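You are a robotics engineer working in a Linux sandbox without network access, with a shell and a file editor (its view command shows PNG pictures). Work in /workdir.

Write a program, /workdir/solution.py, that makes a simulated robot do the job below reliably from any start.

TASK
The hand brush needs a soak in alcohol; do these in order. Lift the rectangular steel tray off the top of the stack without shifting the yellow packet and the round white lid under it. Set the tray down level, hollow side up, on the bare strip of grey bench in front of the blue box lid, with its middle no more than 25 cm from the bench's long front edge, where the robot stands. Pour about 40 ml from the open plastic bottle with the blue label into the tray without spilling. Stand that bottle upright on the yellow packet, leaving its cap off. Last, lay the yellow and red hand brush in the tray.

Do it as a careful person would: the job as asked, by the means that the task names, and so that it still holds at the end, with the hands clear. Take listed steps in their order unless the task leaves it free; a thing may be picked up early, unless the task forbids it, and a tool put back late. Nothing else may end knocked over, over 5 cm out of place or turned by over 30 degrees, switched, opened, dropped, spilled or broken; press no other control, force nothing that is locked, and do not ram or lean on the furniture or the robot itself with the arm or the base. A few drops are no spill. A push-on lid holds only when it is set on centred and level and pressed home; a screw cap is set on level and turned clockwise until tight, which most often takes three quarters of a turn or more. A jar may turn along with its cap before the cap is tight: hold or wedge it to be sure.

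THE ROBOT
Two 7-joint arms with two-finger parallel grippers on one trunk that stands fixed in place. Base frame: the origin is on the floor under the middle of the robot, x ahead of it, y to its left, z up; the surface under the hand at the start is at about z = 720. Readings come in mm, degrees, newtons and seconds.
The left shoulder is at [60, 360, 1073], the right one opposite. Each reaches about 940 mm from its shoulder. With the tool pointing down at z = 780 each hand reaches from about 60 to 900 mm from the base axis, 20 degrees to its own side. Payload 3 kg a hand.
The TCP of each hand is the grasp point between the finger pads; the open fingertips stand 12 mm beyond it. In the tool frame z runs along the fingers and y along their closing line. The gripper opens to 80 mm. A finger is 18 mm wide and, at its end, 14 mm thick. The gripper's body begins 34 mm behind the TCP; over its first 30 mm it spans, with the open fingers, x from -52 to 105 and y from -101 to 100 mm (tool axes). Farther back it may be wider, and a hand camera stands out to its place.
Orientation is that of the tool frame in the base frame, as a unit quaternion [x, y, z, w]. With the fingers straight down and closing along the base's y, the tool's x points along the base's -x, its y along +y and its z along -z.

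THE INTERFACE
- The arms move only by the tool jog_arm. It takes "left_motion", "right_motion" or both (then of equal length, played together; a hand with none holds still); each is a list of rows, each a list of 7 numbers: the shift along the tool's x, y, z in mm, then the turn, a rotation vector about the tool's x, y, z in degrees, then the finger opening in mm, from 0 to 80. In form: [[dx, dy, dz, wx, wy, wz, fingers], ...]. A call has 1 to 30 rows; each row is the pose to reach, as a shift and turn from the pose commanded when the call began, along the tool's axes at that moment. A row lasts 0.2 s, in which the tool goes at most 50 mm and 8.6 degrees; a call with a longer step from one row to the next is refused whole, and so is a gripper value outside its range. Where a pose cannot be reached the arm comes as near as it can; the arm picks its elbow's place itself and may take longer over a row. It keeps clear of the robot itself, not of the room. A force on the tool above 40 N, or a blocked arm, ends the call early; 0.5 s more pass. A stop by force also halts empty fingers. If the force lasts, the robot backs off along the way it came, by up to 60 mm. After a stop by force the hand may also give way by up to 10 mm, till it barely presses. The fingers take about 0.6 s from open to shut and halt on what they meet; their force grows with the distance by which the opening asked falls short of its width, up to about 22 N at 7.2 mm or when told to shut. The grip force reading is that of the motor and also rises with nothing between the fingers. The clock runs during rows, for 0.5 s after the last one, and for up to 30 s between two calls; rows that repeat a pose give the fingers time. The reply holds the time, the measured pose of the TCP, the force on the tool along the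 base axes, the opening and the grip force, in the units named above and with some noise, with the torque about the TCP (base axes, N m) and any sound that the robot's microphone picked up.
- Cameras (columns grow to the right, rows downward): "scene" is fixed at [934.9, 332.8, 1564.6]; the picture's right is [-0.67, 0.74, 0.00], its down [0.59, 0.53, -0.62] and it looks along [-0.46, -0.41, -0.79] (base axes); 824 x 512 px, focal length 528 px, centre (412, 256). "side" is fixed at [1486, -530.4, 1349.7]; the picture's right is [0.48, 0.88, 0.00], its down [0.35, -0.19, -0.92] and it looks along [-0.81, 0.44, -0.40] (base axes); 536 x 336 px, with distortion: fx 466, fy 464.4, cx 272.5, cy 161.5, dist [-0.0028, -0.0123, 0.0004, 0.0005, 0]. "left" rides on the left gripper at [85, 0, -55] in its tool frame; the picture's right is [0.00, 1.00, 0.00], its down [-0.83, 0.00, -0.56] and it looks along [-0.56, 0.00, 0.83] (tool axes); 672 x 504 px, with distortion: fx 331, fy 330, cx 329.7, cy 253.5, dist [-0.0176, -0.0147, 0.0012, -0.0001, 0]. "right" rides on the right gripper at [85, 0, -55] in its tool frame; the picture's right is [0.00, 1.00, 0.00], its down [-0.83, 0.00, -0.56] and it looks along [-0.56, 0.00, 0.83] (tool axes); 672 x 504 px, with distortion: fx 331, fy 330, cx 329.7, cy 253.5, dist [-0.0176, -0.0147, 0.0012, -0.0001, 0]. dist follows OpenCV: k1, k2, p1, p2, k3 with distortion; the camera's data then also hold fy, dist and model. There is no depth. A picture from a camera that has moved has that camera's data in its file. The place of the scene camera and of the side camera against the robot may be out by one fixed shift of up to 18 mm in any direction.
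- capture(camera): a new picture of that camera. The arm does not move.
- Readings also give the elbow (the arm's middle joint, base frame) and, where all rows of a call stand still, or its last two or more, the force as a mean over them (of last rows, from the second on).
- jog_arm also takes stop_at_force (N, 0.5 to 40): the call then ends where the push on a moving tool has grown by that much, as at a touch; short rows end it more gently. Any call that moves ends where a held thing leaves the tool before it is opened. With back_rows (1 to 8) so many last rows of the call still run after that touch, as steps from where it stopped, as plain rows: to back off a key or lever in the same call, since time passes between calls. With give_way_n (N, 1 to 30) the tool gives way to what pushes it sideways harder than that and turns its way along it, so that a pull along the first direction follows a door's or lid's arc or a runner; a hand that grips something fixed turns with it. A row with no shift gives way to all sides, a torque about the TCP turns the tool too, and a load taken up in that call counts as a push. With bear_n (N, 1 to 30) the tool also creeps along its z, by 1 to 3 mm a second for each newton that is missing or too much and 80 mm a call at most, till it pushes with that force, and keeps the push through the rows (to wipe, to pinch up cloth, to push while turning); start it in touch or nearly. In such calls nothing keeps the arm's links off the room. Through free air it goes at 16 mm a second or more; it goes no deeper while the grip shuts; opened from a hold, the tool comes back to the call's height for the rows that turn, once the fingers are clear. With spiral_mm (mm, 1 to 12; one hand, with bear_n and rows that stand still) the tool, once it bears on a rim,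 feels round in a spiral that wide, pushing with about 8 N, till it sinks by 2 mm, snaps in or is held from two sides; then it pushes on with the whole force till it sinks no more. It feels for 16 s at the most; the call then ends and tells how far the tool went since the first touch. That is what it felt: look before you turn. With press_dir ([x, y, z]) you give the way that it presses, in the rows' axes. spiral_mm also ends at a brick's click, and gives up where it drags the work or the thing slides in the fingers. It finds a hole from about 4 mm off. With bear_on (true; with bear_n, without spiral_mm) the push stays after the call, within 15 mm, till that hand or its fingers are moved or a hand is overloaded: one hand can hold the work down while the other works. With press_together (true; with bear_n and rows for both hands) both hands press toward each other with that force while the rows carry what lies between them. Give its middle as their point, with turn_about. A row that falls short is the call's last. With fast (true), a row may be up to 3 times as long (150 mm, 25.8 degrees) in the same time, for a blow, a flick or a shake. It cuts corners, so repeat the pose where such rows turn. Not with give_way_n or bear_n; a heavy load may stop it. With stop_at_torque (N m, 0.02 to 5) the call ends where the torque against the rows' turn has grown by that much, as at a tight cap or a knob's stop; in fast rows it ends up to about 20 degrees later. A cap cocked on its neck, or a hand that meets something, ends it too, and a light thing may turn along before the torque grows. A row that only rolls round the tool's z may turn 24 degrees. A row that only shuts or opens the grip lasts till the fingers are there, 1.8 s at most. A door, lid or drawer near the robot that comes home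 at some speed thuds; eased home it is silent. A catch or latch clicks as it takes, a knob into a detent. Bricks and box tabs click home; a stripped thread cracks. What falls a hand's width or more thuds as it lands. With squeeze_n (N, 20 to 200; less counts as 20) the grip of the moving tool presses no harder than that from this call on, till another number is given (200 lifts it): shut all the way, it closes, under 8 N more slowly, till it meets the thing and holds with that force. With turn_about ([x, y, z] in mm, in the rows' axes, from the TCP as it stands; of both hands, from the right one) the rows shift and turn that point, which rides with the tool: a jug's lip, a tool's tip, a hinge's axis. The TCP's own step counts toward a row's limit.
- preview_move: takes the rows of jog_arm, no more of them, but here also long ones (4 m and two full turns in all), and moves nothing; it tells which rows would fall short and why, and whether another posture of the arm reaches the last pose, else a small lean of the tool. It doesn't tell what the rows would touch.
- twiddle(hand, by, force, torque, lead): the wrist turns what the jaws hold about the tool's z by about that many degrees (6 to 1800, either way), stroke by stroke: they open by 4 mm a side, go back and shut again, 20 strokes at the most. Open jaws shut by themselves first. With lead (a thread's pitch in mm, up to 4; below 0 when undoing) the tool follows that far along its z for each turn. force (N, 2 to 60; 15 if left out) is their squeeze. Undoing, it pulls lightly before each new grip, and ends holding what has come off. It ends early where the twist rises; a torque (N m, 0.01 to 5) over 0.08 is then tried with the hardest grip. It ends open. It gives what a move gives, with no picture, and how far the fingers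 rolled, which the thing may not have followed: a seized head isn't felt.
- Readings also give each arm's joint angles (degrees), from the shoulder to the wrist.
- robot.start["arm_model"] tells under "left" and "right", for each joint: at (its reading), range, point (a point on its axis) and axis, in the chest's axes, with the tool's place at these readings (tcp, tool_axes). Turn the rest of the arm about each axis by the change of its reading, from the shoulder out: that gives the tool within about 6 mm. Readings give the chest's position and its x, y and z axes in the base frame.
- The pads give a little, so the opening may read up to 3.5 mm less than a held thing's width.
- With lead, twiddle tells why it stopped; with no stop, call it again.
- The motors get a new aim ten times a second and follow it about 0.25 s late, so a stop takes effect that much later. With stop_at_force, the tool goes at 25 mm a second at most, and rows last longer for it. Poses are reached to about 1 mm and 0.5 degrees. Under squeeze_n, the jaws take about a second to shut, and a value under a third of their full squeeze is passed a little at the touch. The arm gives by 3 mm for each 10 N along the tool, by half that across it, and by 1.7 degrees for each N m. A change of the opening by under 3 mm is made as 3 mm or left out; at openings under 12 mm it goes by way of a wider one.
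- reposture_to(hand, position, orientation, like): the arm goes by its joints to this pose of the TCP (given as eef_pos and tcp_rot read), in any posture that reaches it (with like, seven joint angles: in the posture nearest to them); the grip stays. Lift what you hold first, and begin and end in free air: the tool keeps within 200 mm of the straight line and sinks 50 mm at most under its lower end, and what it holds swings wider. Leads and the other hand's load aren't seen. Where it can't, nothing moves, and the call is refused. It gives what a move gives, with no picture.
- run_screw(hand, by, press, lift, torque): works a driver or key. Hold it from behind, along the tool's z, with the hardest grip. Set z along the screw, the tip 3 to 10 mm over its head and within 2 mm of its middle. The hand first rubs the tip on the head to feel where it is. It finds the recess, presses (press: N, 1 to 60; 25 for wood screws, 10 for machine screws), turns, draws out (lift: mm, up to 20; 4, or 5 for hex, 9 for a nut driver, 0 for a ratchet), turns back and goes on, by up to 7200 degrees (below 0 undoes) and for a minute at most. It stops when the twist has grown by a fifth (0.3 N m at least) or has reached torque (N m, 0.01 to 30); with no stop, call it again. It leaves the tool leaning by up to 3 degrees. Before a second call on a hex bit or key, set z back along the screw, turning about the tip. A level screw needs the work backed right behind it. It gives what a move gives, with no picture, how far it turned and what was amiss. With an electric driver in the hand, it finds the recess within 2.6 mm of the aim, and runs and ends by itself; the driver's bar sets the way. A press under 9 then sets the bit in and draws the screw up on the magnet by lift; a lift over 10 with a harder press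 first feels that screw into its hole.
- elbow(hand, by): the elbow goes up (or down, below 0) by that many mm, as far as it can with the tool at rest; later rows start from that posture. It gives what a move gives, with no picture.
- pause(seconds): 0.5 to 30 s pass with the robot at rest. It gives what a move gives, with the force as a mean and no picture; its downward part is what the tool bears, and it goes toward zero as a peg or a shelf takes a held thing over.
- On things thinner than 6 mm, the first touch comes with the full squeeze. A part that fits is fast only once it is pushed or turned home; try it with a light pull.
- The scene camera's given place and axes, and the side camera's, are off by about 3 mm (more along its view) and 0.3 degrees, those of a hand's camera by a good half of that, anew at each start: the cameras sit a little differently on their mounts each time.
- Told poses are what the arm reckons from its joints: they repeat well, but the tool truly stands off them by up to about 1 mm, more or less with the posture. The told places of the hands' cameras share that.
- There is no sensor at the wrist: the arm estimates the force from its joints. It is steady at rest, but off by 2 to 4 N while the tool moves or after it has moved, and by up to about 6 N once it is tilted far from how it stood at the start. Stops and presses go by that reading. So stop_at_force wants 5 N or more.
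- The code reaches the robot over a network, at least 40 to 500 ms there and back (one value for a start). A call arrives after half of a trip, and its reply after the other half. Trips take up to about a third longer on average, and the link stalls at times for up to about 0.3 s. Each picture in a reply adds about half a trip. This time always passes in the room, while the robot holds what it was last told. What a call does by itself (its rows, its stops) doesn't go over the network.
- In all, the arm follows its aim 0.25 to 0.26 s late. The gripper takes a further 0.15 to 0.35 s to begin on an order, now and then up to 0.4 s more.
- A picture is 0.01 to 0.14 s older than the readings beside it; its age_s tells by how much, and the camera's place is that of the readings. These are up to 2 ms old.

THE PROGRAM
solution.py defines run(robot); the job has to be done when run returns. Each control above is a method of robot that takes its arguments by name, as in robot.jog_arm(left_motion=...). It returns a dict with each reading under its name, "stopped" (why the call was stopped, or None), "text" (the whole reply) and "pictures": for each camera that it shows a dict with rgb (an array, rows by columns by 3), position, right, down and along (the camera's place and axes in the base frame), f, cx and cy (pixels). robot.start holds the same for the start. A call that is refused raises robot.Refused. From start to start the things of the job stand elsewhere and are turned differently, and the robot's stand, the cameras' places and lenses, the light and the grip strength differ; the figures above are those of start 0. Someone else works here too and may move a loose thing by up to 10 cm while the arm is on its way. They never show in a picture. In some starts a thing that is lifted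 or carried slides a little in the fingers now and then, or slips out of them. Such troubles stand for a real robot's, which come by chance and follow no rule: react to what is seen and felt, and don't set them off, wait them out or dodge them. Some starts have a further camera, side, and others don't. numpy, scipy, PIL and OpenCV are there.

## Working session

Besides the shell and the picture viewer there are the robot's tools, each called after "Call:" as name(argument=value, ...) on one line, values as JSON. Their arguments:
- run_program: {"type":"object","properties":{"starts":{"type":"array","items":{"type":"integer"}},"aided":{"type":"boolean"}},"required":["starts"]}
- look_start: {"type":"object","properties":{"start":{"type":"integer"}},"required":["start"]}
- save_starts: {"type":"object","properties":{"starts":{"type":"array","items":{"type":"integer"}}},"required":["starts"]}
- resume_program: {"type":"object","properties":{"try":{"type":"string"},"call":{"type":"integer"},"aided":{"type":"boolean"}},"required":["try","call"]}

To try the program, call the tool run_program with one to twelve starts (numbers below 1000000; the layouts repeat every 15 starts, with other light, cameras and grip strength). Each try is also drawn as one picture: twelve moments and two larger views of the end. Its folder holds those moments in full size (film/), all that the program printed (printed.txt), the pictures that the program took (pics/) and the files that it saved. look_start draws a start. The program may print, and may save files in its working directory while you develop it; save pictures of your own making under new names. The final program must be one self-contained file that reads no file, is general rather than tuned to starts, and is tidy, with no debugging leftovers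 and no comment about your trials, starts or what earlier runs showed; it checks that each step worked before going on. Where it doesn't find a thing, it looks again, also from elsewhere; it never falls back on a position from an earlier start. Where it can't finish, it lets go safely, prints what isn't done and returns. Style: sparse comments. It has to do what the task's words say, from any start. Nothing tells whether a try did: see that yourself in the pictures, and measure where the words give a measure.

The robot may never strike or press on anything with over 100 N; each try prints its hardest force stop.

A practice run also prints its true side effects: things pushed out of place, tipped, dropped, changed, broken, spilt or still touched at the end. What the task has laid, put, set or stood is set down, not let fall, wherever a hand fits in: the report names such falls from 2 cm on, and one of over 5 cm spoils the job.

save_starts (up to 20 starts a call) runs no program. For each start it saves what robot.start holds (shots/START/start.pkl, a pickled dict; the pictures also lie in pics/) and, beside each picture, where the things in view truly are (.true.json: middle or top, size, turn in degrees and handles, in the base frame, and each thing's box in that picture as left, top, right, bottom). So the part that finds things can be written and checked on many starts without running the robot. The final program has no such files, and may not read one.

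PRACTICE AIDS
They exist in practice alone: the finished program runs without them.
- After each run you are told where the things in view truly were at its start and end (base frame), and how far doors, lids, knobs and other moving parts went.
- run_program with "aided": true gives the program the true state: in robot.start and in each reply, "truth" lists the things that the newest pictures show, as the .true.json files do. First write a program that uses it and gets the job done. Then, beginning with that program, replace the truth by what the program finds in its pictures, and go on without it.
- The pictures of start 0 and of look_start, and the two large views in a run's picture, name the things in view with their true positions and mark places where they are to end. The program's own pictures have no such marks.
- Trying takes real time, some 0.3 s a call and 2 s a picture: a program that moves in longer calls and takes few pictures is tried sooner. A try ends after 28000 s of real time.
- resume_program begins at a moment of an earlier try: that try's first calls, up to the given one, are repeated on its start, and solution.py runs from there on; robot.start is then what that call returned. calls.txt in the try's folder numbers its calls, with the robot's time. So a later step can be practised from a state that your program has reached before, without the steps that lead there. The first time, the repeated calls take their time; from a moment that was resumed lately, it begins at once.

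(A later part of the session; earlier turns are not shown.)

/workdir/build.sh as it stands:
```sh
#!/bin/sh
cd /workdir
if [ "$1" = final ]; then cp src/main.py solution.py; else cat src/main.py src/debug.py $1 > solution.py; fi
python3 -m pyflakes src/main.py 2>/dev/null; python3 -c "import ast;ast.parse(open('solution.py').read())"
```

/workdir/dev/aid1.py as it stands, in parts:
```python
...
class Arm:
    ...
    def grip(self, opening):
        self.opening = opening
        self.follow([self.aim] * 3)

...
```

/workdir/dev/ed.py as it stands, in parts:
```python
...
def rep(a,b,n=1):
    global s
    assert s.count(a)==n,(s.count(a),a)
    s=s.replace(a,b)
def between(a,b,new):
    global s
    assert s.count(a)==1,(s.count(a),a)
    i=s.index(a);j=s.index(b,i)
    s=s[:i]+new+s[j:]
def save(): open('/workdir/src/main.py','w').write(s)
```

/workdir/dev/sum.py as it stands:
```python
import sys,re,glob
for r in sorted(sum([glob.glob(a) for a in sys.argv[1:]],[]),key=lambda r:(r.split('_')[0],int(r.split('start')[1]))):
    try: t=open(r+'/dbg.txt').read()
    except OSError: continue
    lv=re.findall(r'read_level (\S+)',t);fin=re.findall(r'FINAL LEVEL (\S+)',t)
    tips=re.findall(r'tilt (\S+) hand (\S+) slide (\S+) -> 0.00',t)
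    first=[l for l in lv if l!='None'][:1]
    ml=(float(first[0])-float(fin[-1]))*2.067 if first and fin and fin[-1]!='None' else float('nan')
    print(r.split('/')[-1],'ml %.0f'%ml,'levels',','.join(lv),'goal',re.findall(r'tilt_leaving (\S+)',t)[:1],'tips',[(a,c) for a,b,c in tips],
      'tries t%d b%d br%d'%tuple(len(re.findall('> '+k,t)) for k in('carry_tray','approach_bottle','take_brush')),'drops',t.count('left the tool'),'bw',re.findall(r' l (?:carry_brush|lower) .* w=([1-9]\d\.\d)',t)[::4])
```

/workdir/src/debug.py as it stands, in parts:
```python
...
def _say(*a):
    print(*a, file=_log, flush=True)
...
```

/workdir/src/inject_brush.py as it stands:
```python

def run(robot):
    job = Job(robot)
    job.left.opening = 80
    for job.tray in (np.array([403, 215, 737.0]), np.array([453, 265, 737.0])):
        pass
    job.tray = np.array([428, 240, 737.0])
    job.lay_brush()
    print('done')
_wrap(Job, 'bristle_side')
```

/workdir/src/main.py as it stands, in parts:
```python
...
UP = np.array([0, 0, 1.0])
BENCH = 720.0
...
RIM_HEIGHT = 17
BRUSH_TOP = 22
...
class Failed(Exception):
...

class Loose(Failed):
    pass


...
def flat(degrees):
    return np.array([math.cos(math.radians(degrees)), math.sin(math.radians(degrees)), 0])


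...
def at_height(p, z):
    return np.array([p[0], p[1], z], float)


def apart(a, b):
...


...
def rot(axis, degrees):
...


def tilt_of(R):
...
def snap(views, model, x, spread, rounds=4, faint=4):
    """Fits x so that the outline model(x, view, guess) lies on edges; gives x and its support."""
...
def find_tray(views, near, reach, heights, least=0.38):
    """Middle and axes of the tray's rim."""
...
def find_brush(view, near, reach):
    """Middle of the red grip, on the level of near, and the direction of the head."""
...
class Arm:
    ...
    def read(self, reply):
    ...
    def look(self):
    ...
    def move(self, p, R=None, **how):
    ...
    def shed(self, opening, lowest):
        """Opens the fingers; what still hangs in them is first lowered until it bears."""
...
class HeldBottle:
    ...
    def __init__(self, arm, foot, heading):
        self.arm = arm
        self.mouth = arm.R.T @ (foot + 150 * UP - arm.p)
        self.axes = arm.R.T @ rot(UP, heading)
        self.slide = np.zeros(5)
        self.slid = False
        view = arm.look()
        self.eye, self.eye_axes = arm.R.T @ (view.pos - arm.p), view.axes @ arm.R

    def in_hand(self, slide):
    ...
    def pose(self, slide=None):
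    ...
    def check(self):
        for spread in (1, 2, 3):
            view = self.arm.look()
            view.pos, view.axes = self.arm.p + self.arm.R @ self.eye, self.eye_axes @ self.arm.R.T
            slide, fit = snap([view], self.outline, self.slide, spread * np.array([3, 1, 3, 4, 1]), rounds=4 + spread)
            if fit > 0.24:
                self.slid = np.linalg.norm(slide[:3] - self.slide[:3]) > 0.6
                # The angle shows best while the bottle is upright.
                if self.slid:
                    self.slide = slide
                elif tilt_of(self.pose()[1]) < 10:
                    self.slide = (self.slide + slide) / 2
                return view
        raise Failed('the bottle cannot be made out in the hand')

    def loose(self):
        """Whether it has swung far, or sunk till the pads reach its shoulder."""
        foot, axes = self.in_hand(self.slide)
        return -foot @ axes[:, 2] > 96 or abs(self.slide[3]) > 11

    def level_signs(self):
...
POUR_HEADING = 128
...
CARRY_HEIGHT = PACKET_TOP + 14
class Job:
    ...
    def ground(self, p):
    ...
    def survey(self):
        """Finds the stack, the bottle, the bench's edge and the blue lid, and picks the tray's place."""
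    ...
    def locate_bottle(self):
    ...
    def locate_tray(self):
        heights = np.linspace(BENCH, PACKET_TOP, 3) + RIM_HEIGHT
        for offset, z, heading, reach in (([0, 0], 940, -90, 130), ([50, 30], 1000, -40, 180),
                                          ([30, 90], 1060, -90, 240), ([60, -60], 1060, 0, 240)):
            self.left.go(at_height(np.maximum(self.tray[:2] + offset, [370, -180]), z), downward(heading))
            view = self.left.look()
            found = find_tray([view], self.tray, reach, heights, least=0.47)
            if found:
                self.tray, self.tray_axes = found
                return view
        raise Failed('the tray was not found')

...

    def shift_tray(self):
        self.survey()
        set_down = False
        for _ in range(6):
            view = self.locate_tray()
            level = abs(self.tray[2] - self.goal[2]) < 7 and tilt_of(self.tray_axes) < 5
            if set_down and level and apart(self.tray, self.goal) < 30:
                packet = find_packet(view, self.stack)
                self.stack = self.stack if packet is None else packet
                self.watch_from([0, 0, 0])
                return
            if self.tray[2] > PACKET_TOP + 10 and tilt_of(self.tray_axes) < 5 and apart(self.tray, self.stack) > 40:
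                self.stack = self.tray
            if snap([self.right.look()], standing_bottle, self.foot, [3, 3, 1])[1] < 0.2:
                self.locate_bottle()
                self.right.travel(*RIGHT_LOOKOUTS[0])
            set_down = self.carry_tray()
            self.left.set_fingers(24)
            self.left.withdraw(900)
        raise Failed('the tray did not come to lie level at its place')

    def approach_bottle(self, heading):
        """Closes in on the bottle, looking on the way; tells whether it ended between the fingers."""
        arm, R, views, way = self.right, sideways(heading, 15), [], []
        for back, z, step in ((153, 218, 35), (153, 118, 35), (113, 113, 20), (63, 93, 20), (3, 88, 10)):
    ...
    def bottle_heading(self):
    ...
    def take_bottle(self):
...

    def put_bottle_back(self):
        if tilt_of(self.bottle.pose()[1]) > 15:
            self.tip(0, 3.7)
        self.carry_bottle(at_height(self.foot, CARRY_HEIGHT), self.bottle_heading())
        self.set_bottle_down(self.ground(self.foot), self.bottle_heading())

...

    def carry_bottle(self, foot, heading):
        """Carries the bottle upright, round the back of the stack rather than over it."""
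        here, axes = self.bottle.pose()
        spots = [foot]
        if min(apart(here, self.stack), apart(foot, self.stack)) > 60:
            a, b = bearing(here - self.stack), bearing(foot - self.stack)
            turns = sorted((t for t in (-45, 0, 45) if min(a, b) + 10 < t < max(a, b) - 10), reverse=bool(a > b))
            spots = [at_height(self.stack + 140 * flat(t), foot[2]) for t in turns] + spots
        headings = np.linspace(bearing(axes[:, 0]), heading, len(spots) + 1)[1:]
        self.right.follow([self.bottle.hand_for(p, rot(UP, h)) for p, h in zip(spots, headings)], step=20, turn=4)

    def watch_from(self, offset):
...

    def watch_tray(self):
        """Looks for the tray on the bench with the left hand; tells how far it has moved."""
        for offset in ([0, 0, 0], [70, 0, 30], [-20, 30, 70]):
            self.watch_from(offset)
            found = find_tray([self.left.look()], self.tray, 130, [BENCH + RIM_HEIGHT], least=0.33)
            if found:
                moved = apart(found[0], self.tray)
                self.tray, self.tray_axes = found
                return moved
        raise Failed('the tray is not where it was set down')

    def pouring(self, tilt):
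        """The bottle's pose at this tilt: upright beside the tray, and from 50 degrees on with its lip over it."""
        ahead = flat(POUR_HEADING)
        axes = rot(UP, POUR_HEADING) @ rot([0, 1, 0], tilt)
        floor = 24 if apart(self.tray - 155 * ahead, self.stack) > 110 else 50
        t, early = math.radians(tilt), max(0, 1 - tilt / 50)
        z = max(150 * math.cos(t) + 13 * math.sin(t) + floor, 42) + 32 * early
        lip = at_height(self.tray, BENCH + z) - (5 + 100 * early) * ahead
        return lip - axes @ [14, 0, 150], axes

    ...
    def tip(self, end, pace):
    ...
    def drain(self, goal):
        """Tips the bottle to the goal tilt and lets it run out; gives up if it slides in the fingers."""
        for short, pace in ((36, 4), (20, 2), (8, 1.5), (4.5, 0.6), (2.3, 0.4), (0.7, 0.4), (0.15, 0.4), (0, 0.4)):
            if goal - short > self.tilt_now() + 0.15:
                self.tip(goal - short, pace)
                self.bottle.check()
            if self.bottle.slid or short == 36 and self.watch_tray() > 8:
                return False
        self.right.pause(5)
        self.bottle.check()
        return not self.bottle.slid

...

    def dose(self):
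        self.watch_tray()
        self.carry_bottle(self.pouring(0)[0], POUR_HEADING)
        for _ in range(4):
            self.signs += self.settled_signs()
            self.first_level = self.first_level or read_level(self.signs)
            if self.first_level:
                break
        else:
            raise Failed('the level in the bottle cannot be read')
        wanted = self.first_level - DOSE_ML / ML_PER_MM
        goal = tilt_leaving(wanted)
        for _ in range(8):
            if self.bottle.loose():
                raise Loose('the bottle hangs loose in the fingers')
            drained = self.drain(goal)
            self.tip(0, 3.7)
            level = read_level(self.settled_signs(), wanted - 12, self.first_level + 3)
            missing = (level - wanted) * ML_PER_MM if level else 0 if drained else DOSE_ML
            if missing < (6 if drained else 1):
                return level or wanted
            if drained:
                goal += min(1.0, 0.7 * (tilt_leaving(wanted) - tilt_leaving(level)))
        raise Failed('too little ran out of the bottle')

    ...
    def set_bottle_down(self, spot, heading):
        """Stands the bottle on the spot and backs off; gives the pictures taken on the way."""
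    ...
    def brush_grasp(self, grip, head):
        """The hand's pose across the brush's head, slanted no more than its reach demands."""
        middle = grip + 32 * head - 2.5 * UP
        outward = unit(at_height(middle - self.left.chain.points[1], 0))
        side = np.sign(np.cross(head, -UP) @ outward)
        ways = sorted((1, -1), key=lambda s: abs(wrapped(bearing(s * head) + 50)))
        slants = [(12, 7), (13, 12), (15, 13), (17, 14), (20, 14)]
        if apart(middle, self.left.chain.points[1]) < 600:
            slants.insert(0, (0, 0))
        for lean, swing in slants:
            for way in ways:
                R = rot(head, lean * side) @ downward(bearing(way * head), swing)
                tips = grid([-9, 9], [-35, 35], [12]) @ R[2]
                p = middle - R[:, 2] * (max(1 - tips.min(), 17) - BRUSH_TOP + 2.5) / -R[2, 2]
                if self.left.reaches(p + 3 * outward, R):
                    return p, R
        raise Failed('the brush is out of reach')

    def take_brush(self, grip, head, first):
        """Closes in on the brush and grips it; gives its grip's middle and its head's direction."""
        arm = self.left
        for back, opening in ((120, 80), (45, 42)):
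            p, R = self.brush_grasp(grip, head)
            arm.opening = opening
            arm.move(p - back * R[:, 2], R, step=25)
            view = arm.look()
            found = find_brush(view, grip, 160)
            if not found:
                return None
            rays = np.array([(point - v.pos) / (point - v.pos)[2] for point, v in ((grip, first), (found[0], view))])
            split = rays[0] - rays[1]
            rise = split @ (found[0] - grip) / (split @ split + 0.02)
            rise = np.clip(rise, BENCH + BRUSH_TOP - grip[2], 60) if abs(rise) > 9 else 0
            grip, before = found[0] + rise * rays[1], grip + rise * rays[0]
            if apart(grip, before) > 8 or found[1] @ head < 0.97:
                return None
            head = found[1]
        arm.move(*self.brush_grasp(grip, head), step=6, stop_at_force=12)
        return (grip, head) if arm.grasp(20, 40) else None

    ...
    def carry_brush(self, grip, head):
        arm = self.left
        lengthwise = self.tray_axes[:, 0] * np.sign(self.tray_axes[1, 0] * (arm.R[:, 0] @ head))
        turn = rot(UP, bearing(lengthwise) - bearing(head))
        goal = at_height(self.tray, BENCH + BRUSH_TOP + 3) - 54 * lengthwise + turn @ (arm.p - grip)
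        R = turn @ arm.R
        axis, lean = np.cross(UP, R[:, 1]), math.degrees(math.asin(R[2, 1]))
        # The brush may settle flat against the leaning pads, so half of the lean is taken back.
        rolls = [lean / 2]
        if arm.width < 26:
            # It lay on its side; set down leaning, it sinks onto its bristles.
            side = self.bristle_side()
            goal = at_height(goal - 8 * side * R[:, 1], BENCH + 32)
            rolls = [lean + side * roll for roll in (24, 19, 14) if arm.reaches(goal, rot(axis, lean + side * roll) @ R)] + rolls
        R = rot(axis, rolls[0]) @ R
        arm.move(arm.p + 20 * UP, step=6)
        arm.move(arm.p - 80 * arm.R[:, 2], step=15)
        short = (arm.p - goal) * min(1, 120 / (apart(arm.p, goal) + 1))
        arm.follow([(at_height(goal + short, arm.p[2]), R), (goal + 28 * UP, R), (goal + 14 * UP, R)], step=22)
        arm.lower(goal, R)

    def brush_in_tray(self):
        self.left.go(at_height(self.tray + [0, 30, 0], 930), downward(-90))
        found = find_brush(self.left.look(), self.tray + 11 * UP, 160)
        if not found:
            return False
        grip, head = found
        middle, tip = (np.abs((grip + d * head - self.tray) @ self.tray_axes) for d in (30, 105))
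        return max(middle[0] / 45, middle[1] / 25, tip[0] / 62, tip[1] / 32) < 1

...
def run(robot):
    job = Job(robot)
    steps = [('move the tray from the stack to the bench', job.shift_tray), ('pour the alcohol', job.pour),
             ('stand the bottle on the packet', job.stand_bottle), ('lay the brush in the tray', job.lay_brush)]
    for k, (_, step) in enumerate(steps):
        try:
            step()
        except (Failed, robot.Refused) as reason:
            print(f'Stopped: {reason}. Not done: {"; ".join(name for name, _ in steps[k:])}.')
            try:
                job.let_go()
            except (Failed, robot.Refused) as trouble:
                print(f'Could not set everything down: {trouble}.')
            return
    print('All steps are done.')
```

```bash
cd /workdir; cp src/main.py src/main_v3.py; python3 - <<'E'
exec(open('/workdir/dev/ed.py').read())
# bottle in hand
rep("""class Loose(Failed):
    pass
""","""class Retake(Failed):
    \"\"\"The bottle has to be put back and taken anew.\"\"\"
""")
rep("""        self.slid = False
        view = arm.look()""","""        self.slid = self.lost = False
        view = arm.look()""")
rep("""        for spread in (1, 2, 3):
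            view = self.arm.look()
            view.pos, view.axes = self.arm.p + self.arm.R @ self.eye, self.eye_axes @ self.arm.R.T
            slide, fit = snap([view], self.outline, self.slide, spread * np.array([3, 1, 3, 4, 1]), rounds=4 + spread)
            if fit > 0.24:
""","""        down = np.r_[-self.in_hand(self.slide)[1][:, 2], 0, 0]
        for sunk, spread in ((0, 1), (0, 2), (12, 2), (24, 2), (36, 2), (0, 3)):
            view = self.arm.look()
            view.pos, view.axes = self.arm.p + self.arm.R @ self.eye, self.eye_axes @ self.arm.R.T
            slide, fit = snap([view], self.outline, self.slide + sunk * down, spread * np.array([3, 1, 3, 4, 1]), 4 + spread)
            self.lost = fit < 0.24
            if not self.lost:
""")
rep("raise Failed('the bottle cannot be made out in the hand')","raise Retake('the bottle cannot be made out in the hand')")
rep("""        \"\"\"Whether it has swung far, or sunk till the pads reach its shoulder.\"\"\"
        foot, axes = self.in_hand(self.slide)
        return -foot @ axes[:, 2] > 96 or abs(self.slide[3]) > 11
""","""        \"\"\"Whether it is out of sight, has swung far, or has sunk till the pads reach its shoulder.\"\"\"
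        foot, axes = self.in_hand(self.slide)
        return self.lost or abs(self.slide[3]) > 11 or -foot @ axes[:, 2] > 96
""")
rep("""    def shift_tray(self):
        self.survey()
        set_down = False
""","""    def place_tray(self):
        set_down = False
""")
rep("""        raise Failed('the tray did not come to lie level at its place')
""","""        raise Failed('the tray did not come to lie level at its place')

    def tray_astray(self):
        return apart(self.tray, self.goal) > 60
""")
between("    def put_bottle_back(self):","    def carry_bottle(","""    def shed_bottle(self):
        self.foot, self.bottle = self.ground(self.bottle.pose()[0]), None
        self.right.shed(80, self.foot[2] + 90)
        self.right.move(self.right.p + 130 * UP)

    def put_bottle_back(self):
        if tilt_of(self.bottle.pose()[1]) > 15:
            self.tip(0, 3.7)
        self.carry_bottle(at_height(self.foot, CARRY_HEIGHT), self.bottle_heading())
        try:
            self.set_bottle_down(self.ground(self.foot), self.bottle_heading())
        except Retake:
            self.shed_bottle()

    def with_bottle(self, action):
        \"\"\"Does the action with the bottle in hand, taking it anew if it slips or the tray has to be put right.\"\"\"
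        for _ in range(8):
            try:
                if self.bottle is None:
                    if self.tray_astray():
                        self.place_tray()
                    self.take_bottle()
                if not self.bottle.loose() and not self.tray_astray():
                    return action()
                self.put_bottle_back()
            except Retake:
                pass
            except Dropped:
                self.shed_bottle()
                self.locate_bottle()
        raise Failed('the bottle keeps slipping')

""")
rep("""        self.watch_tray()
        self.carry_bottle(self.pouring(0)[0], POUR_HEADING)
""","""        self.check_for_pouring()
        self.carry_bottle(self.pouring(0)[0], POUR_HEADING)
""")
rep("""    def dose(self):
""","""    def check_for_pouring(self):
        self.watch_tray()
        if self.bottle.loose() or self.tray_astray():
            raise Retake('the bottle or the tray has shifted')

    def dose(self):
""")
rep("""            if self.bottle.loose():
                raise Loose('the bottle hangs loose in the fingers')
            drained = self.drain(goal)
""","""            self.check_for_pouring()
            drained = self.drain(goal)
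""")
rep("""    steps = [('move the tray from the stack to the bench', job.shift_tray), ('pour the alcohol', job.pour),
             ('stand the bottle on the packet', job.stand_bottle), ('lay the brush in the tray', job.lay_brush)]
""","""    steps = [('find the things', job.survey),
             ('move the tray from the stack to the bench', job.place_tray),
             ('pour the alcohol', job.pour),
             ('stand the bottle on the packet', job.stand_bottle),
             ('lay the brush in the tray', job.lay_brush)]
""")
# brush
rep("middle = grip + 32 * head - 2.5 * UP","middle = at_height(grip + 32 * head, max(grip[2], BENCH + BRUSH_TOP) - 2.5)")
rep("np.clip(rise, BENCH + BRUSH_TOP - grip[2], 60)","np.clip(rise, BENCH - grip[2], 60)")
rep("""        R = rot(axis, rolls[0]) @ R
        arm.move(arm.p + 20 * UP, step=6)
        arm.move(arm.p - 80 * arm.R[:, 2], step=15)
        short = (arm.p - goal) * min(1, 120 / (apart(arm.p, goal) + 1))
""","""        R = rot(axis, rolls[0]) @ R
        if arm.width >= 26 and grip[2] < BENCH + 13:
            # It lay on its back, so the handle has to slope up over the rim.
            goal, R = at_height(goal, BENCH + 31), rot(np.cross(UP, lengthwise), 10) @ R
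        arm.move(arm.p + 20 * UP, step=6)
        arm.move(arm.p - 60 * arm.R[:, 2], step=15)
        short = (arm.p - goal) * min(1, 220 / (apart(arm.p, goal) + 1))
""")
rep("""        found = find_brush(self.left.look(), self.tray + 11 * UP, 160)
""","""        view = self.left.look()
        if not self.spot_tray(view):
            self.watch_tray()
        found = find_brush(view, self.tray + 11 * UP, 160)
""")
between("    def watch_tray(self):","    def pouring(","""    def spot_tray(self, view):
        found = find_tray([view], self.tray, 130, [BENCH + RIM_HEIGHT], least=0.33)
        if found:
            self.tray, self.tray_axes = found
        return bool(found)

    def watch_tray(self):
        \"\"\"Looks for the tray on the bench with the left hand; tells how far it has moved.\"\"\"
        before = self.tray
        for offset in ([0, 0, 0], [70, 0, 30], [-20, 30, 70]):
            self.watch_from(offset)
            if self.spot_tray(self.left.look()):
                return apart(before, self.tray)
        raise Failed('the tray is not where it was set down')

""")
save()
E
cat dev/ed.py; diff src/main_v3.py src/main.py | head -150; grep -n 'Loose\|shift_tray' src/main.py src/debug.py; grep -n 'capture\|jog_arm\|pause' runs/020_start29/calls.txt | awk '$2>305 && $2<325'; grep -n . runs/020_start30/calls.txt | awk '$2>176 && $2<192'
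```

```text
s=open('/workdir/src/main.py').read()
def rep(a,b,n=1):
    global s
    assert s.count(a)==n,(s.count(a),a)
    s=s.replace(a,b)
def between(a,b,new):
    global s
    assert s.count(a)==1,(s.count(a),a)
    i=s.index(a);j=s.index(b,i)
    s=s[:i]+new+s[j:]
def save(): open('/workdir/src/main.py','w').write(s)
32,33c32,33
< class Loose(Failed):
<     pass
---
> class Retake(Failed):
>     """The bottle has to be put back and taken anew."""
551c551
<         self.slid = False
---
>         self.slid = self.lost = False
573c573,574
<         for spread in (1, 2, 3):
---
>         down = np.r_[-self.in_hand(self.slide)[1][:, 2], 0, 0]
>         for sunk, spread in ((0, 1), (0, 2), (12, 2), (24, 2), (36, 2), (0, 3)):
576,577c577,579
<             slide, fit = snap([view], self.outline, self.slide, spread * np.array([3, 1, 3, 4, 1]), rounds=4 + spread)
<             if fit > 0.24:
---
>             slide, fit = snap([view], self.outline, self.slide + sunk * down, spread * np.array([3, 1, 3, 4, 1]), 4 + spread)
>             self.lost = fit < 0.24
>             if not self.lost:
585c587
<         raise Failed('the bottle cannot be made out in the hand')
---
>         raise Retake('the bottle cannot be made out in the hand')
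588c590
<         """Whether it has swung far, or sunk till the pads reach its shoulder."""
---
>         """Whether it is out of sight, has swung far, or has sunk till the pads reach its shoulder."""
590c592
<         return -foot @ axes[:, 2] > 96 or abs(self.slide[3]) > 11
---
>         return self.lost or abs(self.slide[3]) > 11 or -foot @ axes[:, 2] > 96
729,730c731
<     def shift_tray(self):
<         self.survey()
---
>     def place_tray(self):
749a751,753
>     def tray_astray(self):
>         return apart(self.tray, self.goal) > 60
> 
785a790,794
>     def shed_bottle(self):
>         self.foot, self.bottle = self.ground(self.bottle.pose()[0]), None
>         self.right.shed(80, self.foot[2] + 90)
>         self.right.move(self.right.p + 130 * UP)
> 
790c799,802
<         self.set_bottle_down(self.ground(self.foot), self.bottle_heading())
---
>         try:
>             self.set_bottle_down(self.ground(self.foot), self.bottle_heading())
>         except Retake:
>             self.shed_bottle()
793c805
<         """Does the action with the bottle in hand, taking it anew if it slips out or comes loose."""
---
>         """Does the action with the bottle in hand, taking it anew if it slips or the tray has to be put right."""
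796a809,810
>                     if self.tray_astray():
>                         self.place_tray()
798c812
<                 if not self.bottle.loose():
---
>                 if not self.bottle.loose() and not self.tray_astray():
801c815
<             except Loose:
---
>             except Retake:
804,806c818
<                 self.foot, self.bottle = self.ground(self.bottle.pose()[0]), None
<                 self.right.shed(80, self.foot[2] + 90)
<                 self.right.move(self.right.p + 130 * UP)
---
>                 self.shed_bottle()
825a838,843
>     def spot_tray(self, view):
>         found = find_tray([view], self.tray, 130, [BENCH + RIM_HEIGHT], least=0.33)
>         if found:
>             self.tray, self.tray_axes = found
>         return bool(found)
> 
827a846
>         before = self.tray
830,834c849,850
<             found = find_tray([self.left.look()], self.tray, 130, [BENCH + RIM_HEIGHT], least=0.33)
<             if found:
<                 moved = apart(found[0], self.tray)
<                 self.tray, self.tray_axes = found
<                 return moved
---
>             if self.spot_tray(self.left.look()):
>                 return apart(before, self.tray)
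875c891
<     def dose(self):
---
>     def check_for_pouring(self):
876a893,897
>         if self.bottle.loose() or self.tray_astray():
>             raise Retake('the bottle or the tray has shifted')
> 
>     def dose(self):
>         self.check_for_pouring()
888,889c909
<             if self.bottle.loose():
<                 raise Loose('the bottle hangs loose in the fingers')
---
>             self.check_for_pouring()
960c980
<         middle = grip + 32 * head - 2.5 * UP
---
>         middle = at_height(grip + 32 * head, max(grip[2], BENCH + BRUSH_TOP) - 2.5)
990c1010
<             rise = np.clip(rise, BENCH + BRUSH_TOP - grip[2], 60) if abs(rise) > 9 else 0
---
>             rise = np.clip(rise, BENCH - grip[2], 60) if abs(rise) > 9 else 0
1019a1040,1042
>         if arm.width >= 26 and grip[2] < BENCH + 13:
>             # It lay on its back, so the handle has to slope up over the rim.
>             goal, R = at_height(goal, BENCH + 31), rot(np.cross(UP, lengthwise), 10) @ R
1021,1022c1044,1045
<         arm.move(arm.p - 80 * arm.R[:, 2], step=15)
<         short = (arm.p - goal) * min(1, 120 / (apart(arm.p, goal) + 1))
---
>         arm.move(arm.p - 60 * arm.R[:, 2], step=15)
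>         short = (arm.p - goal) * min(1, 220 / (apart(arm.p, goal) + 1))
1028c1051,1054
<         found = find_brush(self.left.look(), self.tray + 11 * UP, 160)
---
>         view = self.left.look()
>         if not self.spot_tray(view):
>             self.watch_tray()
>         found = find_brush(view, self.tray + 11 * UP, 160)
1065,1066c1091,1095
<     steps = [('move the tray from the stack to the bench', job.shift_tray), ('pour the alcohol', job.pour),
<              ('stand the bottle on the packet', job.stand_bottle), ('lay the brush in the tray', job.lay_brush)]
---
>     steps = [('find the things', job.survey),
>              ('move the tray from the stack to the bench', job.place_tray),
>              ('pour the alcohol', job.pour),
>              ('stand the bottle on the packet', job.stand_bottle),
>              ('lay the brush in the tray', job.lay_brush)]
238:238 305.5 s jog_arm
239:239 307.3 s jog_arm
240:240 312.9 s jog_arm
241:241 314.4 s pause
242:242 316.2 s jog_arm
243:243 317.6 s jog_arm
244:244 318.6 s jog_arm
245:245 320.1 s jog_arm
246:246 320.1 s capture
248:248 323.6 s capture
137:137 178.7 s jog_arm
138:138 180.3 s pause
139:139 182.1 s jog_arm
140:140 183.7 s jog_arm
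141:141 184.7 s jog_arm
142:142 186.1 s jog_arm
143:143 186.2 s capture
144:144 189.5 s reposture_to
145:145 189.6 s capture
```

```bash
cd /workdir; ./build.sh src/inject_brush.py; echo built
```

```text
built
```

Call:
resume_program(try="020_start30", call=141)

```text
start 30: the program ran to its end; ended at 220 s after 23 calls; force stops 0; side effects: hand brush tipped; picture: runs/021_start30/film.png
truly, at the start (base frame, mm): steel dish for used swabs middle [380.0, 0.0, 771.0], turned -90.0 degrees; bench front top [378.0, 170.0, 720.0], turned -90.0 degrees; alcohol refill bottle middle [275.0, -195.0, 795.0], turned 88.0 degrees; yellow taped packet middle [380.0, 0.0, 747.0], turned -90.0 degrees; yellow hand brush middle [820.0, 62.0, 732.0], turned -73.0 degrees; blue screw cap middle [500.0, -250.0, 728.0], turned -90.0 degrees; black right sandal middle [716.0, 259.0, 760.0], turned 136.0 degrees; white pail lid middle [380.0, 0.0, 726.0], turned -90.0 degrees; pale blue toothbrush middle [715.0, 91.0, 727.0], turned 95.0 degrees; white wipe middle [775.0, -91.0, 750.0], its own corners [[769.0, -13.0, 747.0], [708.0, -155.0, 721.0], [822.0, -179.0, 720.0], [794.0, -19.0, 744.0]], 58% lying open; steel pump dish middle [930.0, 242.0, 815.0], slid to -0.0 (shut 0.0, open 6.0); cotton swab middle [868.0, 389.0, 747.0], turned -74.0 degrees; yellow tape roll middle [780.0, -48.0, 735.0], turned -50.0 degrees; cotton swab middle [865.0, 395.0, 743.0], turned -99.0 degrees; cotton swab middle [867.0, 384.0, 741.0], turned -66.0 degrees; cotton swab middle [870.0, 394.0, 743.0], turned -99.0 degrees
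truly, at the end (base frame, mm): steel dish for used swabs middle [403.0, 213.0, 729.0], turned -90.0 degrees; bench front top [378.0, 170.0, 720.0], turned -90.0 degrees; alcohol refill bottle middle [381.0, -1.0, 837.0], turned 90.0 degrees; yellow taped packet middle [380.0, -1.0, 747.0], turned -90.0 degrees; yellow hand brush middle [405.0, 242.0, 745.0], turned -90.0 degrees; blue screw cap middle [500.0, -250.0, 728.0], turned -90.0 degrees; cream brush cup middle [610.0, -570.0, 768.0], turned -90.0 degrees; black right sandal middle [716.0, 259.0, 760.0], turned 136.0 degrees
truly, parts that move: steel pump dish slides from 0 (shut) to 6 (open) mm: -0 at the start, -0 to -0 on the way, -0 at the end
done
```

View /workdir/runs/021_start30/film.png

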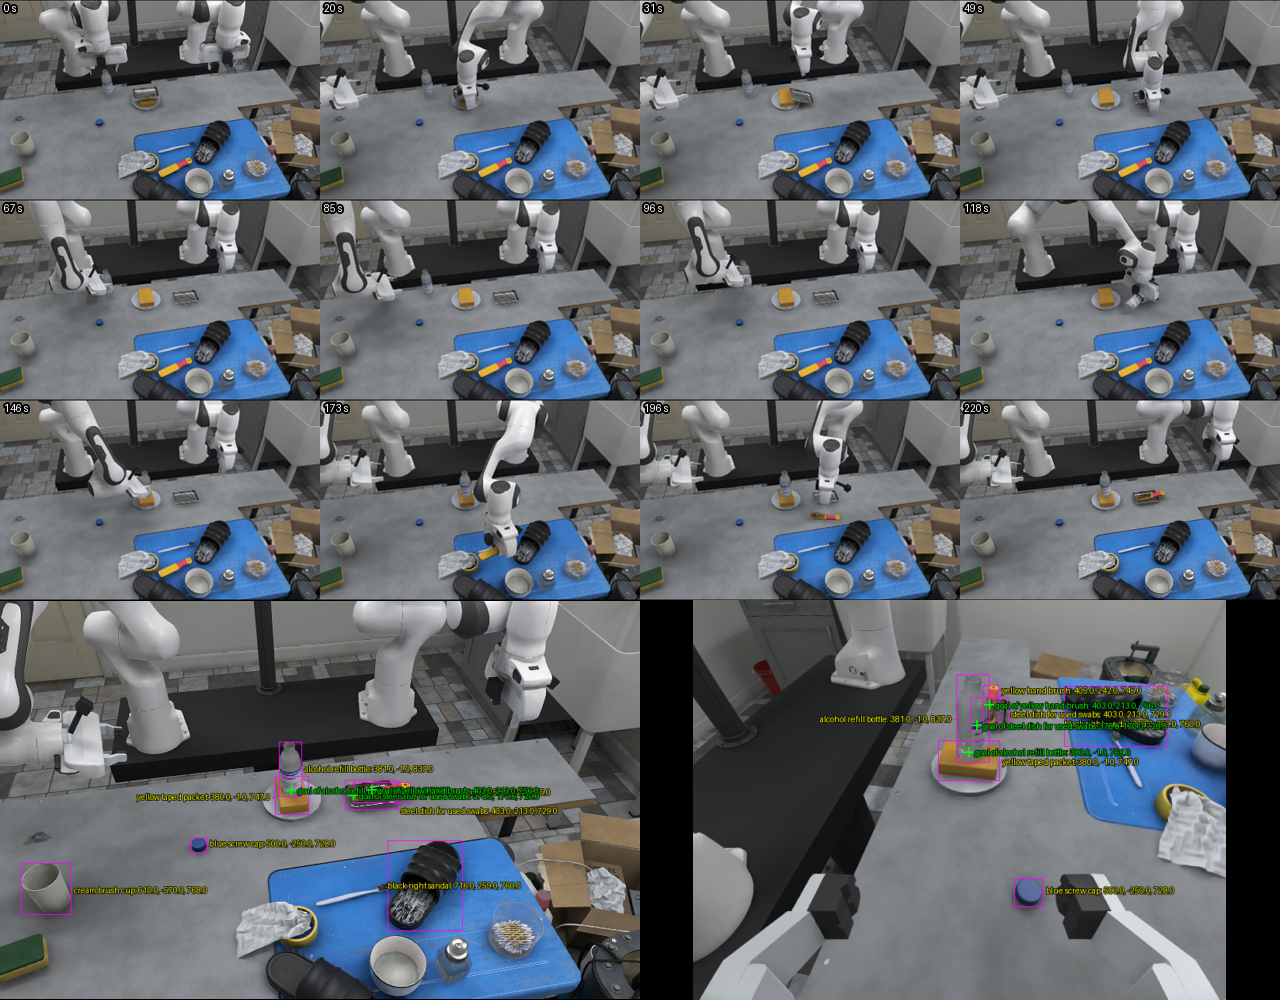

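```bash
cd /workdir; grep -v ' pic ' runs/021_start30/dbg.txt | cut -c1-150
cat > src/inject_moved.py <<'E'

_run0 = run
def run(robot):
    # Sets the tray down off its place, then restores the goal: the same as if someone had moved it.
    survey, pour = Job.survey, Job.pour
    def survey2(self):
        survey(self)
        self.true_goal = self.goal.copy()
        rng = np.random.default_rng(int(abs(robot.start['left_eef_pos'][0] * 1000)))
        d = 90 * flat(rng.uniform(-10, 110))
        self.goal = self.goal + d
        _say('OFFSET', d)
    def pour2(self):
        self.goal = self.tray = self.true_goal
        self.foot = self.foot + 85 * flat(np.random.default_rng(int(abs(robot.start['left_eef_pos'][1] * 1000))).uniform(0, 360))
        _say('BELIEF', self.foot)
        pour(self)
    Job.survey, Job.pour = survey2, pour2
    _run0(robot)
E
./build.sh src/inject_moved.py
```

```text
185 l __init__ [503, 211, 900] q=[-25, 2, 43, 149, 9, 22, -80] w=43.8 
185 r __init__ [420, -380, 998] q=[-28, 4, -2, 138, 48, 100, 28] w=79.7 
186 l go [443, 391, 946] q=[-33, -18, 30, 157, 15, 40, -106] w=79.7 
  > find_tray ([404.47, 216.87, 738.0], R[-90.1, 0.3, -0.2])
  > watch_tray 33.00
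    fits [0.65, 0.51, 0.5, 0.5, 0.37]
190 l travel [560, 180, 1060] q=[7, -4, 13, 127, 0, 53, 10] w=79.7 
  > find_brush ([541.39, 207.02, 742.0], [-0.3, -0.95, -0.0])
192 l travel [506, 192, 924] q=[8, 1, 13, 141, -1, 37, 12] w=79.7 
  > find_brush ([537.59, 207.1, 742.0], [-0.36, -0.93, -0.0])
196 l take_brush [525, 177, 857] q=[5, 14, 16, 137, -7, 30, -85] w=79.7 
  > find_brush ([550.76, 210.27, 742.0], [-0.31, -0.95, -0.0])
198 l take_brush [540, 175, 782] q=[9, 27, 11, 133, -13, 21, -78] w=41.9 
  > find_brush ([549.02, 202.42, 720.98], [-0.26, -0.96, -0.0])
200 l take_brush [541, 172, 738] q=[12, 34, 7, 130, -15, 17, -73] w=41.9 
202 l set_fingers [541, 172, 738] q=[12, 34, 7, 130, -15, 17, -73] w=29.4 
  > take_brush ([549.02, 202.42, 720.98], [-0.26, -0.96, -0.0])
204 l carry_brush [541, 172, 758] q=[11, 31, 8, 131, -14, 19, -73] w=29.4 
205 l carry_brush [541, 172, 817] q=[8, 22, 12, 134, -11, 26, -76] w=29.4 
208 l carry_brush [406, 239, 766] q=[23, 17, -6, 155, -36, 13, -37] w=29.4 
211 l lower [405, 239, 751] q=[27, 20, -10, 154, -36, 11, -36] w=29.4 stopped in row 12 (left hand): the force on the tool changed by as much as was a
213 l set_fingers [405, 239, 751] q=[27, 20, -10, 154, -36, 11, -36] w=44.5 
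214 l withdraw [405, 232, 791] q=[24, 12, -4, 157, -30, 17, -41] w=44.5 
216 l withdraw [429, 231, 900] q=[22, -6, 0, 155, -16, 36, -55] w=44.5 
217 l go [405, 247, 929] q=[24, -18, -6, 162, -3, 36, -70] w=80.0 
  > find_tray ([405.04, 217.02, 737.6], R[-90.0, -0.1, 0.4])
  > find_brush ([407.28, 277.45, 748.6], [-0.01, -1.0, -0.0])
  > brush_in_tray True
    fits [0.77, 0.72, 0.39, 0.21, 0.14]
220 l go [480, 491, 1021] q=[10, -17, -27, 143, -9, 52, -100] w=80.0 
```

Call:
run_program(starts=[44])

```text
start 44: the program ran to its end; ended at 273 s after 212 calls; force stops 0; side effects: none; picture: runs/022_start44/film.png
truly, at the start (base frame, mm): steel dish for used swabs middle [380.0, 50.0, 771.0], turned -90.0 degrees; bench front top [378.0, 220.0, 720.0], turned -90.0 degrees; alcohol refill bottle middle [456.0, -298.0, 795.0], turned 76.0 degrees; yellow taped packet middle [380.0, 50.0, 747.0], turned -90.0 degrees; yellow hand brush middle [820.0, 112.0, 732.0], turned -73.0 degrees; blue screw cap middle [500.0, -200.0, 728.0], turned -90.0 degrees; white pail lid middle [380.0, 50.0, 726.0], turned -90.0 degrees; black right sandal middle [716.0, 309.0, 760.0], turned 136.0 degrees; pale blue toothbrush middle [715.0, 141.0, 727.0], turned 95.0 degrees; white wipe middle [775.0, -41.0, 750.0], its own corners [[770.0, 37.0, 747.0], [708.0, -105.0, 721.0], [822.0, -129.0, 720.0], [794.0, 31.0, 744.0]], 58% lying open; cream brush cup middle [610.0, -520.0, 768.0], turned -90.0 degrees; yellow tape roll middle [780.0, 2.0, 735.0], turned -50.0 degrees
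truly, at the end (base frame, mm): steel dish for used swabs middle [405.0, 263.0, 729.0], turned -90.0 degrees; bench front top [378.0, 220.0, 720.0], turned -90.0 degrees; alcohol refill bottle middle [377.0, 48.0, 837.0], turned 110.0 degrees; yellow taped packet middle [380.0, 50.0, 747.0], turned -90.0 degrees; yellow hand brush middle [405.0, 288.0, 738.0], turned -91.0 degrees; blue screw cap middle [500.0, -200.0, 728.0], turned -90.0 degrees; cream brush cup middle [610.0, -520.0, 768.0], turned -90.0 degrees; black right sandal middle [716.0, 309.0, 760.0], turned 136.0 degrees
truly, parts that move: steel pump dish slides from 0 (shut) to 6 (open) mm: -0 at the start, -0 to -0 on the way, -0 at the end
Poured about 37 ml.
All steps are done.
```

```bash
cd /workdir; ls runs | tail -3; grep -n 'OFFSET\|BELIEF\|> approach_bottle\|> carry_tray\|> watch_tray\|> find_bottle\|read_level\|FINAL\|> take_brush\|> brush_in_tray' runs/022_start44/dbg.txt | cut -c1-130; tail -20 solution.py
```

```text
020_start43
021_start30
022_start44
15:  > find_bottle [456.49, -298.59, 719.78]
16:OFFSET [88.68340418 15.33798627  0.        ]
36:  > carry_tray True
46:BELIEF [ 447.53318639 -214.06787158  719.7793521 ]
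51:  > approach_bottle False
56:  > find_bottle [456.69, -297.09, 718.85]
78:  > approach_bottle True
89:  > watch_tray 89.18
105:  > read_level 73.25
106:FINAL LEVEL 73.25
125:  > carry_tray True
155:  > approach_bottle True
165:  > watch_tray 0.37
176:  > read_level 72.75
180:  > watch_tray 0.77
196:  > read_level 72.00
197:FINAL LEVEL 72.0
218:  > approach_bottle True
228:  > watch_tray 0.36
242:  > watch_tray 0.35
259:  > read_level 72.25
262:  > watch_tray 0.32
270:  > watch_tray 0.31
310:  > read_level 54.75
327:  > read_level 54.75
328:FINAL LEVEL 54.75
333:  > watch_tray 0.80
349:  > take_brush ([811.18, 140.33, 742.0], [0.3, -0.95, -0.0])
363:  > brush_in_tray True
Job.tip = _tip2

_run0 = run
def run(robot):
    # Sets the tray down off its place, then restores the goal: the same as if someone had moved it.
    survey, pour = Job.survey, Job.pour
    def survey2(self):
        survey(self)
        self.true_goal = self.goal.copy()
        rng = np.random.default_rng(int(abs(robot.start['left_eef_pos'][0] * 1000)))
        d = 90 * flat(rng.uniform(-10, 110))
        self.goal = self.goal + d
        _say('OFFSET', d)
    def pour2(self):
        self.goal = self.tray = self.true_goal
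        self.foot = self.foot + 85 * flat(np.random.default_rng(int(abs(robot.start['left_eef_pos'][1] * 1000))).uniform(0, 360))
        _say('BELIEF', self.foot)
        pour(self)
    Job.survey, Job.pour = survey2, pour2
    _run0(robot)
```

```bash
cd /workdir; sed -n '155,196p' runs/022_start44/dbg.txt | grep -v ' pic ' | cut -c1-140
```

```text
  > approach_bottle True
    snap check ([0.09, 0.88, -0.06, 0.03, 0.38], 0.54)
118 r take_bottle [456, -301, 823] q=[-18, 25, 0, 145, 82, 76, 11] w=52.4 
119 r take_bottle [456, -301, 864] q=[-18, 18, 0, 148, 81, 77, 15] w=52.4 
    snap check ([0.09, 0.88, -0.05, -0.0, 0.35], 0.55)
  > find_tray ([405.55, 263.85, 738.41], R[-90.4, 0.3, -0.1])
  > watch_tray 0.37
    fits [0.66, 0.45, 0.36, 0.26, 0.13]
126 r carry_bottle [483, 166, 864] q=[19, 50, 21, 93, 66, 69, 44] w=52.4 
    snap check ([-6.1, 0.75, 16.36, -7.28, 0.18], 0.55)
128 r settled_signs [484, 161, 874] q=[16, 52, 22, 92, 67, 76, 42] w=52.4 
130 r pause [484, 161, 874] q=[16, 52, 22, 92, 67, 76, 42] w=52.4 
    snap check ([-6.08, 0.77, 16.28, -7.15, 0.24], 0.53)
    snap check ([-6.01, 0.79, 16.24, -7.23, 0.23], 0.53)
  > read_level 72.75
  > tilt_leaving 84.43
  > find_tray ([405.51, 263.08, 737.26], R[-90.5, 0.3, -0.5])
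  > watch_tray 0.77
    fits [0.65, 0.45, 0.44, 0.35, 0.34]
138 r carry_bottle [454, -308, 870] q=[-24, 21, 2, 146, 79, 84, 13] w=52.4 
    snap check ([-6.07, 0.78, 16.37, -7.25, 0.25], 0.54)
140 r set_bottle_down [454, -309, 826] q=[-24, 29, 2, 143, 80, 83, 8] w=52.4 
    snap check ([-6.03, 0.75, 16.29, -7.24, 0.18], 0.50)
142 r lower [454, -308, 818] q=[-24, 31, 2, 142, 80, 82, 8] w=52.4 stopped in row 8 (right hand): the force on the tool changed by as much a
144 r set_fingers [454, -308, 818] q=[-24, 31, 2, 142, 80, 82, 8] w=80.0 
145 r set_bottle_down [440, -366, 824] q=[-28, 31, -3, 140, 72, 86, 9] w=80.0 
147 r set_bottle_down [430, -416, 844] q=[-31, 29, -6, 138, 66, 90, 11] w=80.0 
148 r set_bottle_down [421, -455, 848] q=[-34, 30, -9, 135, 62, 94, 12] w=80.0 
  > read_level 72.00
```

Call:
run_program(starts=[45,46,47,48])

```text
start 45: the program ran to its end; ended at 238 s after 178 calls; force stops 0; side effects: none; picture: runs/023_start45/film.png
truly, at the start (base frame, mm): steel dish for used swabs middle [380.0, 0.0, 771.0], turned -90.0 degrees; bench front top [378.0, 170.0, 720.0], turned -90.0 degrees; alcohol refill bottle middle [275.0, -195.0, 795.0], turned 88.0 degrees; yellow taped packet middle [380.0, 0.0, 747.0], turned -90.0 degrees; yellow hand brush middle [820.0, 62.0, 732.0], turned -73.0 degrees; black right sandal middle [716.0, 260.0, 760.0], turned 136.0 degrees; blue screw cap middle [500.0, -250.0, 728.0], turned -90.0 degrees; white wipe middle [775.0, -91.0, 750.0], its own corners [[770.0, -13.0, 747.0], [708.0, -155.0, 721.0], [822.0, -179.0, 720.0], [794.0, -19.0, 744.0]], 58% lying open; yellow tape roll middle [780.0, -48.0, 735.0], turned -50.0 degrees; pale blue toothbrush middle [715.0, 91.0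, 727.0], turned 95.0 degrees; cotton swab middle [868.0, 389.0, 747.0], turned -74.0 degrees; steel pump dish middle [930.0, 242.0, 815.0], slid to -0.0 (shut 0.0, open 6.0); cotton swab middle [865.0, 396.0, 743.0], turned -99.0 degrees; cotton swab middle [867.0, 384.0, 741.0], turned -66.0 degrees; cotton swab middle [870.0, 394.0, 743.0], turned -98.0 degrees; cotton swab middle [871.0, 386.0, 741.0], turned -66.0 degrees
truly, at the end (base frame, mm): steel dish for used swabs middle [408.0, 215.0, 729.0], turned -90.0 degrees; bench front top [378.0, 170.0, 720.0], turned -90.0 degrees; alcohol refill bottle middle [377.0, -4.0, 837.0], turned 89.0 degrees; yellow taped packet middle [380.0, 0.0, 747.0], turned -90.0 degrees; yellow hand brush middle [407.0, 236.0, 738.0], turned -91.0 degrees; blue screw cap middle [500.0, -250.0, 728.0], turned -90.0 degrees; cream brush cup middle [610.0, -570.0, 768.0], turned -90.0 degrees; black right sandal middle [716.0, 260.0, 760.0], turned 136.0 degrees
truly, parts that move: steel pump dish slides from 0 (shut) to 6 (open) mm: -0 at the start, -0 to -0 on the way, -0 at the end
Poured about 35 ml.
All steps are done.

start 46: the program ran to its end; ended at 255 s after 168 calls; force stops 0; side effects: none; picture: runs/023_start46/film.png
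truly, at the start (base frame, mm): steel dish for used swabs middle [430.0, 50.0, 771.0], turned -90.0 degrees; bench front top [428.0, 220.0, 720.0], turned -90.0 degrees; alcohol refill bottle middle [386.0, -75.0, 795.0], turned -88.0 degrees; yellow taped packet middle [430.0, 50.0, 747.0], turned -90.0 degrees; yellow hand brush middle [870.0, 112.0, 732.0], turned -73.0 degrees; blue screw cap middle [550.0, -200.0, 728.0], turned -90.0 degrees; black right sandal middle [766.0, 309.0, 760.0], turned 136.0 degrees
truly, at the end (base frame, mm): steel dish for used swabs middle [455.0, 265.0, 729.0], turned -90.0 degrees; bench front top [428.0, 220.0, 720.0], turned -90.0 degrees; alcohol refill bottle middle [430.0, 47.0, 837.0], turned -78.0 degrees; yellow taped packet middle [430.0, 50.0, 747.0], turned -90.0 degrees; yellow hand brush middle [455.0, 288.0, 738.0], turned -91.0 degrees; blue screw cap middle [550.0, -200.0, 728.0], turned -90.0 degrees; cream brush cup middle [660.0, -520.0, 768.0], turned -90.0 degrees; black right sandal middle [766.0, 309.0, 760.0], turned 136.0 degrees
truly, parts that move: steel pump dish slides from 0 (shut) to 6 (open) mm: -0 at the start, -0 to -0 on the way, -0 at the end
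Poured about 40 ml.
All steps are done.

start 47: the program ran to its end; ended at 236 s after 195 calls; force stops 0; side effects: none; picture: runs/023_start47/film.png
truly, at the start (base frame, mm): steel dish for used swabs middle [430.0, 50.0, 771.0], turned -90.0 degrees; bench front top [428.0, 220.0, 720.0], turned -90.0 degrees; alcohol refill bottle middle [393.0, -254.0, 795.0], turned 8.0 degrees; yellow taped packet middle [430.0, 50.0, 747.0], turned -90.0 degrees; yellow hand brush middle [870.0, 112.0, 732.0], turned -73.0 degrees; blue screw cap middle [550.0, -200.0, 728.0], turned -90.0 degrees; white pail lid middle [430.0, 50.0, 726.0], turned -90.0 degrees; cream brush cup middle [660.0, -520.0, 768.0], turned -90.0 degrees; white wipe middle [825.0, -41.0, 750.0], its own corners [[820.0, 37.0, 747.0], [758.0, -105.0, 721.0], [872.0, -129.0, 720.0], [844.0, 31.0, 744.0]], 58% lying open; black right sandal middle [766.0, 309.0, 760.0], turned 136.0 degrees
truly, at the end (base frame, mm): steel dish for used swabs middle [456.0, 265.0, 729.0], turned -90.0 degrees; bench front top [428.0, 220.0, 720.0], turned -90.0 degrees; alcohol refill bottle middle [431.0, 47.0, 837.0], turned 20.0 degrees; yellow taped packet middle [430.0, 50.0, 747.0], turned -90.0 degrees; yellow hand brush middle [455.0, 289.0, 738.0], turned -91.0 degrees; blue screw cap middle [550.0, -200.0, 728.0], turned -90.0 degrees; cream brush cup middle [660.0, -520.0, 768.0], turned -90.0 degrees; black right sandal middle [766.0, 309.0, 760.0], turned 136.0 degrees
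truly, parts that move: steel pump dish slides from 0 (shut) to 6 (open) mm: -0 at the start, -0 to -0 on the way, -0 at the end
Poured about 43 ml.
All steps are done.

start 48: the program ran to its end; ended at 213 s after 169 calls; force stops 0; side effects: none; picture: runs/023_start48/film.png
truly, at the start (base frame, mm): steel dish for used swabs middle [380.0, 0.0, 771.0], turned -90.0 degrees; bench front top [378.0, 170.0, 720.0], turned -90.0 degrees; alcohol refill bottle middle [483.0, -346.0, 795.0], turned -1.0 degrees; yellow taped packet middle [380.0, 0.0, 747.0], turned -90.0 degrees; yellow hand brush middle [820.0, 62.0, 732.0], turned -73.0 degrees; blue screw cap middle [500.0, -250.0, 728.0], turned -90.0 degrees; black right sandal middle [716.0, 259.0, 760.0], turned 136.0 degrees; pale blue toothbrush middle [715.0, 91.0, 727.0], turned 95.0 degrees; white pail lid middle [380.0, 0.0, 726.0], turned -90.0 degrees; steel pump dish middle [930.0, 242.0, 815.0], slid to -0.0 (shut 0.0, open 6.0)
truly, at the end (base frame, mm): steel dish for used swabs middle [407.0, 214.0, 729.0], turned -90.0 degrees; bench front top [378.0, 170.0, 720.0], turned -90.0 degrees; alcohol refill bottle middle [380.0, -4.0, 837.0], turned 38.0 degrees; yellow taped packet middle [380.0, 0.0, 747.0], turned -90.0 degrees; yellow hand brush middle [407.0, 238.0, 738.0], turned -91.0 degrees; blue screw cap middle [500.0, -250.0, 728.0], turned -90.0 degrees; cream brush cup middle [610.0, -570.0, 768.0], turned -90.0 degrees; black right sandal middle [716.0, 259.0, 760.0], turned 136.0 degrees
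truly, parts that move: steel pump dish slides from 0 (shut) to 6 (open) mm: -0 at the start, -0 to -0 on the way, -0 at the end
Poured about 40 ml.
All steps are done.
```

```bash
cd /workdir; python3 dev/sum.py 'runs/02[23]*' | cut -c1-230; ./build.sh src/inject_slip.py; echo built
```

```text
022_start44 ml 38 levels 73.25,72.75,72.00,72.25,54.75,54.75 goal ['84.43'] tips [('43.19', '4.98'), ('84.39', '4.56')] tries t2 b4 br1 drops 0 bw ['29.4', '28.8']
023_start45 ml 35 levels 59.25,59.25,42.50,42.25 goal ['87.40'] tips [('87.43', '0.04')] tries t3 b3 br1 drops 0 bw ['29.4']
023_start46 ml 40 levels 74.50,74.25,55.00,55.25 goal ['84.10'] tips [('84.20', '0.14')] tries t2 b3 br1 drops 0 bw ['29.0']
023_start47 ml 42 levels 73.25,73.00,73.00,52.00,53.00 goal ['84.37'] tips [('84.23', '-1.10')] tries t2 b4 br1 drops 0 bw ['29.1']
023_start48 ml 29 levels 55.00,60.50,41.00,41.00 goal ['87.12'] tips [('86.83', '-0.09')] tries t2 b3 br1 drops 0 bw ['29.1']
built
```

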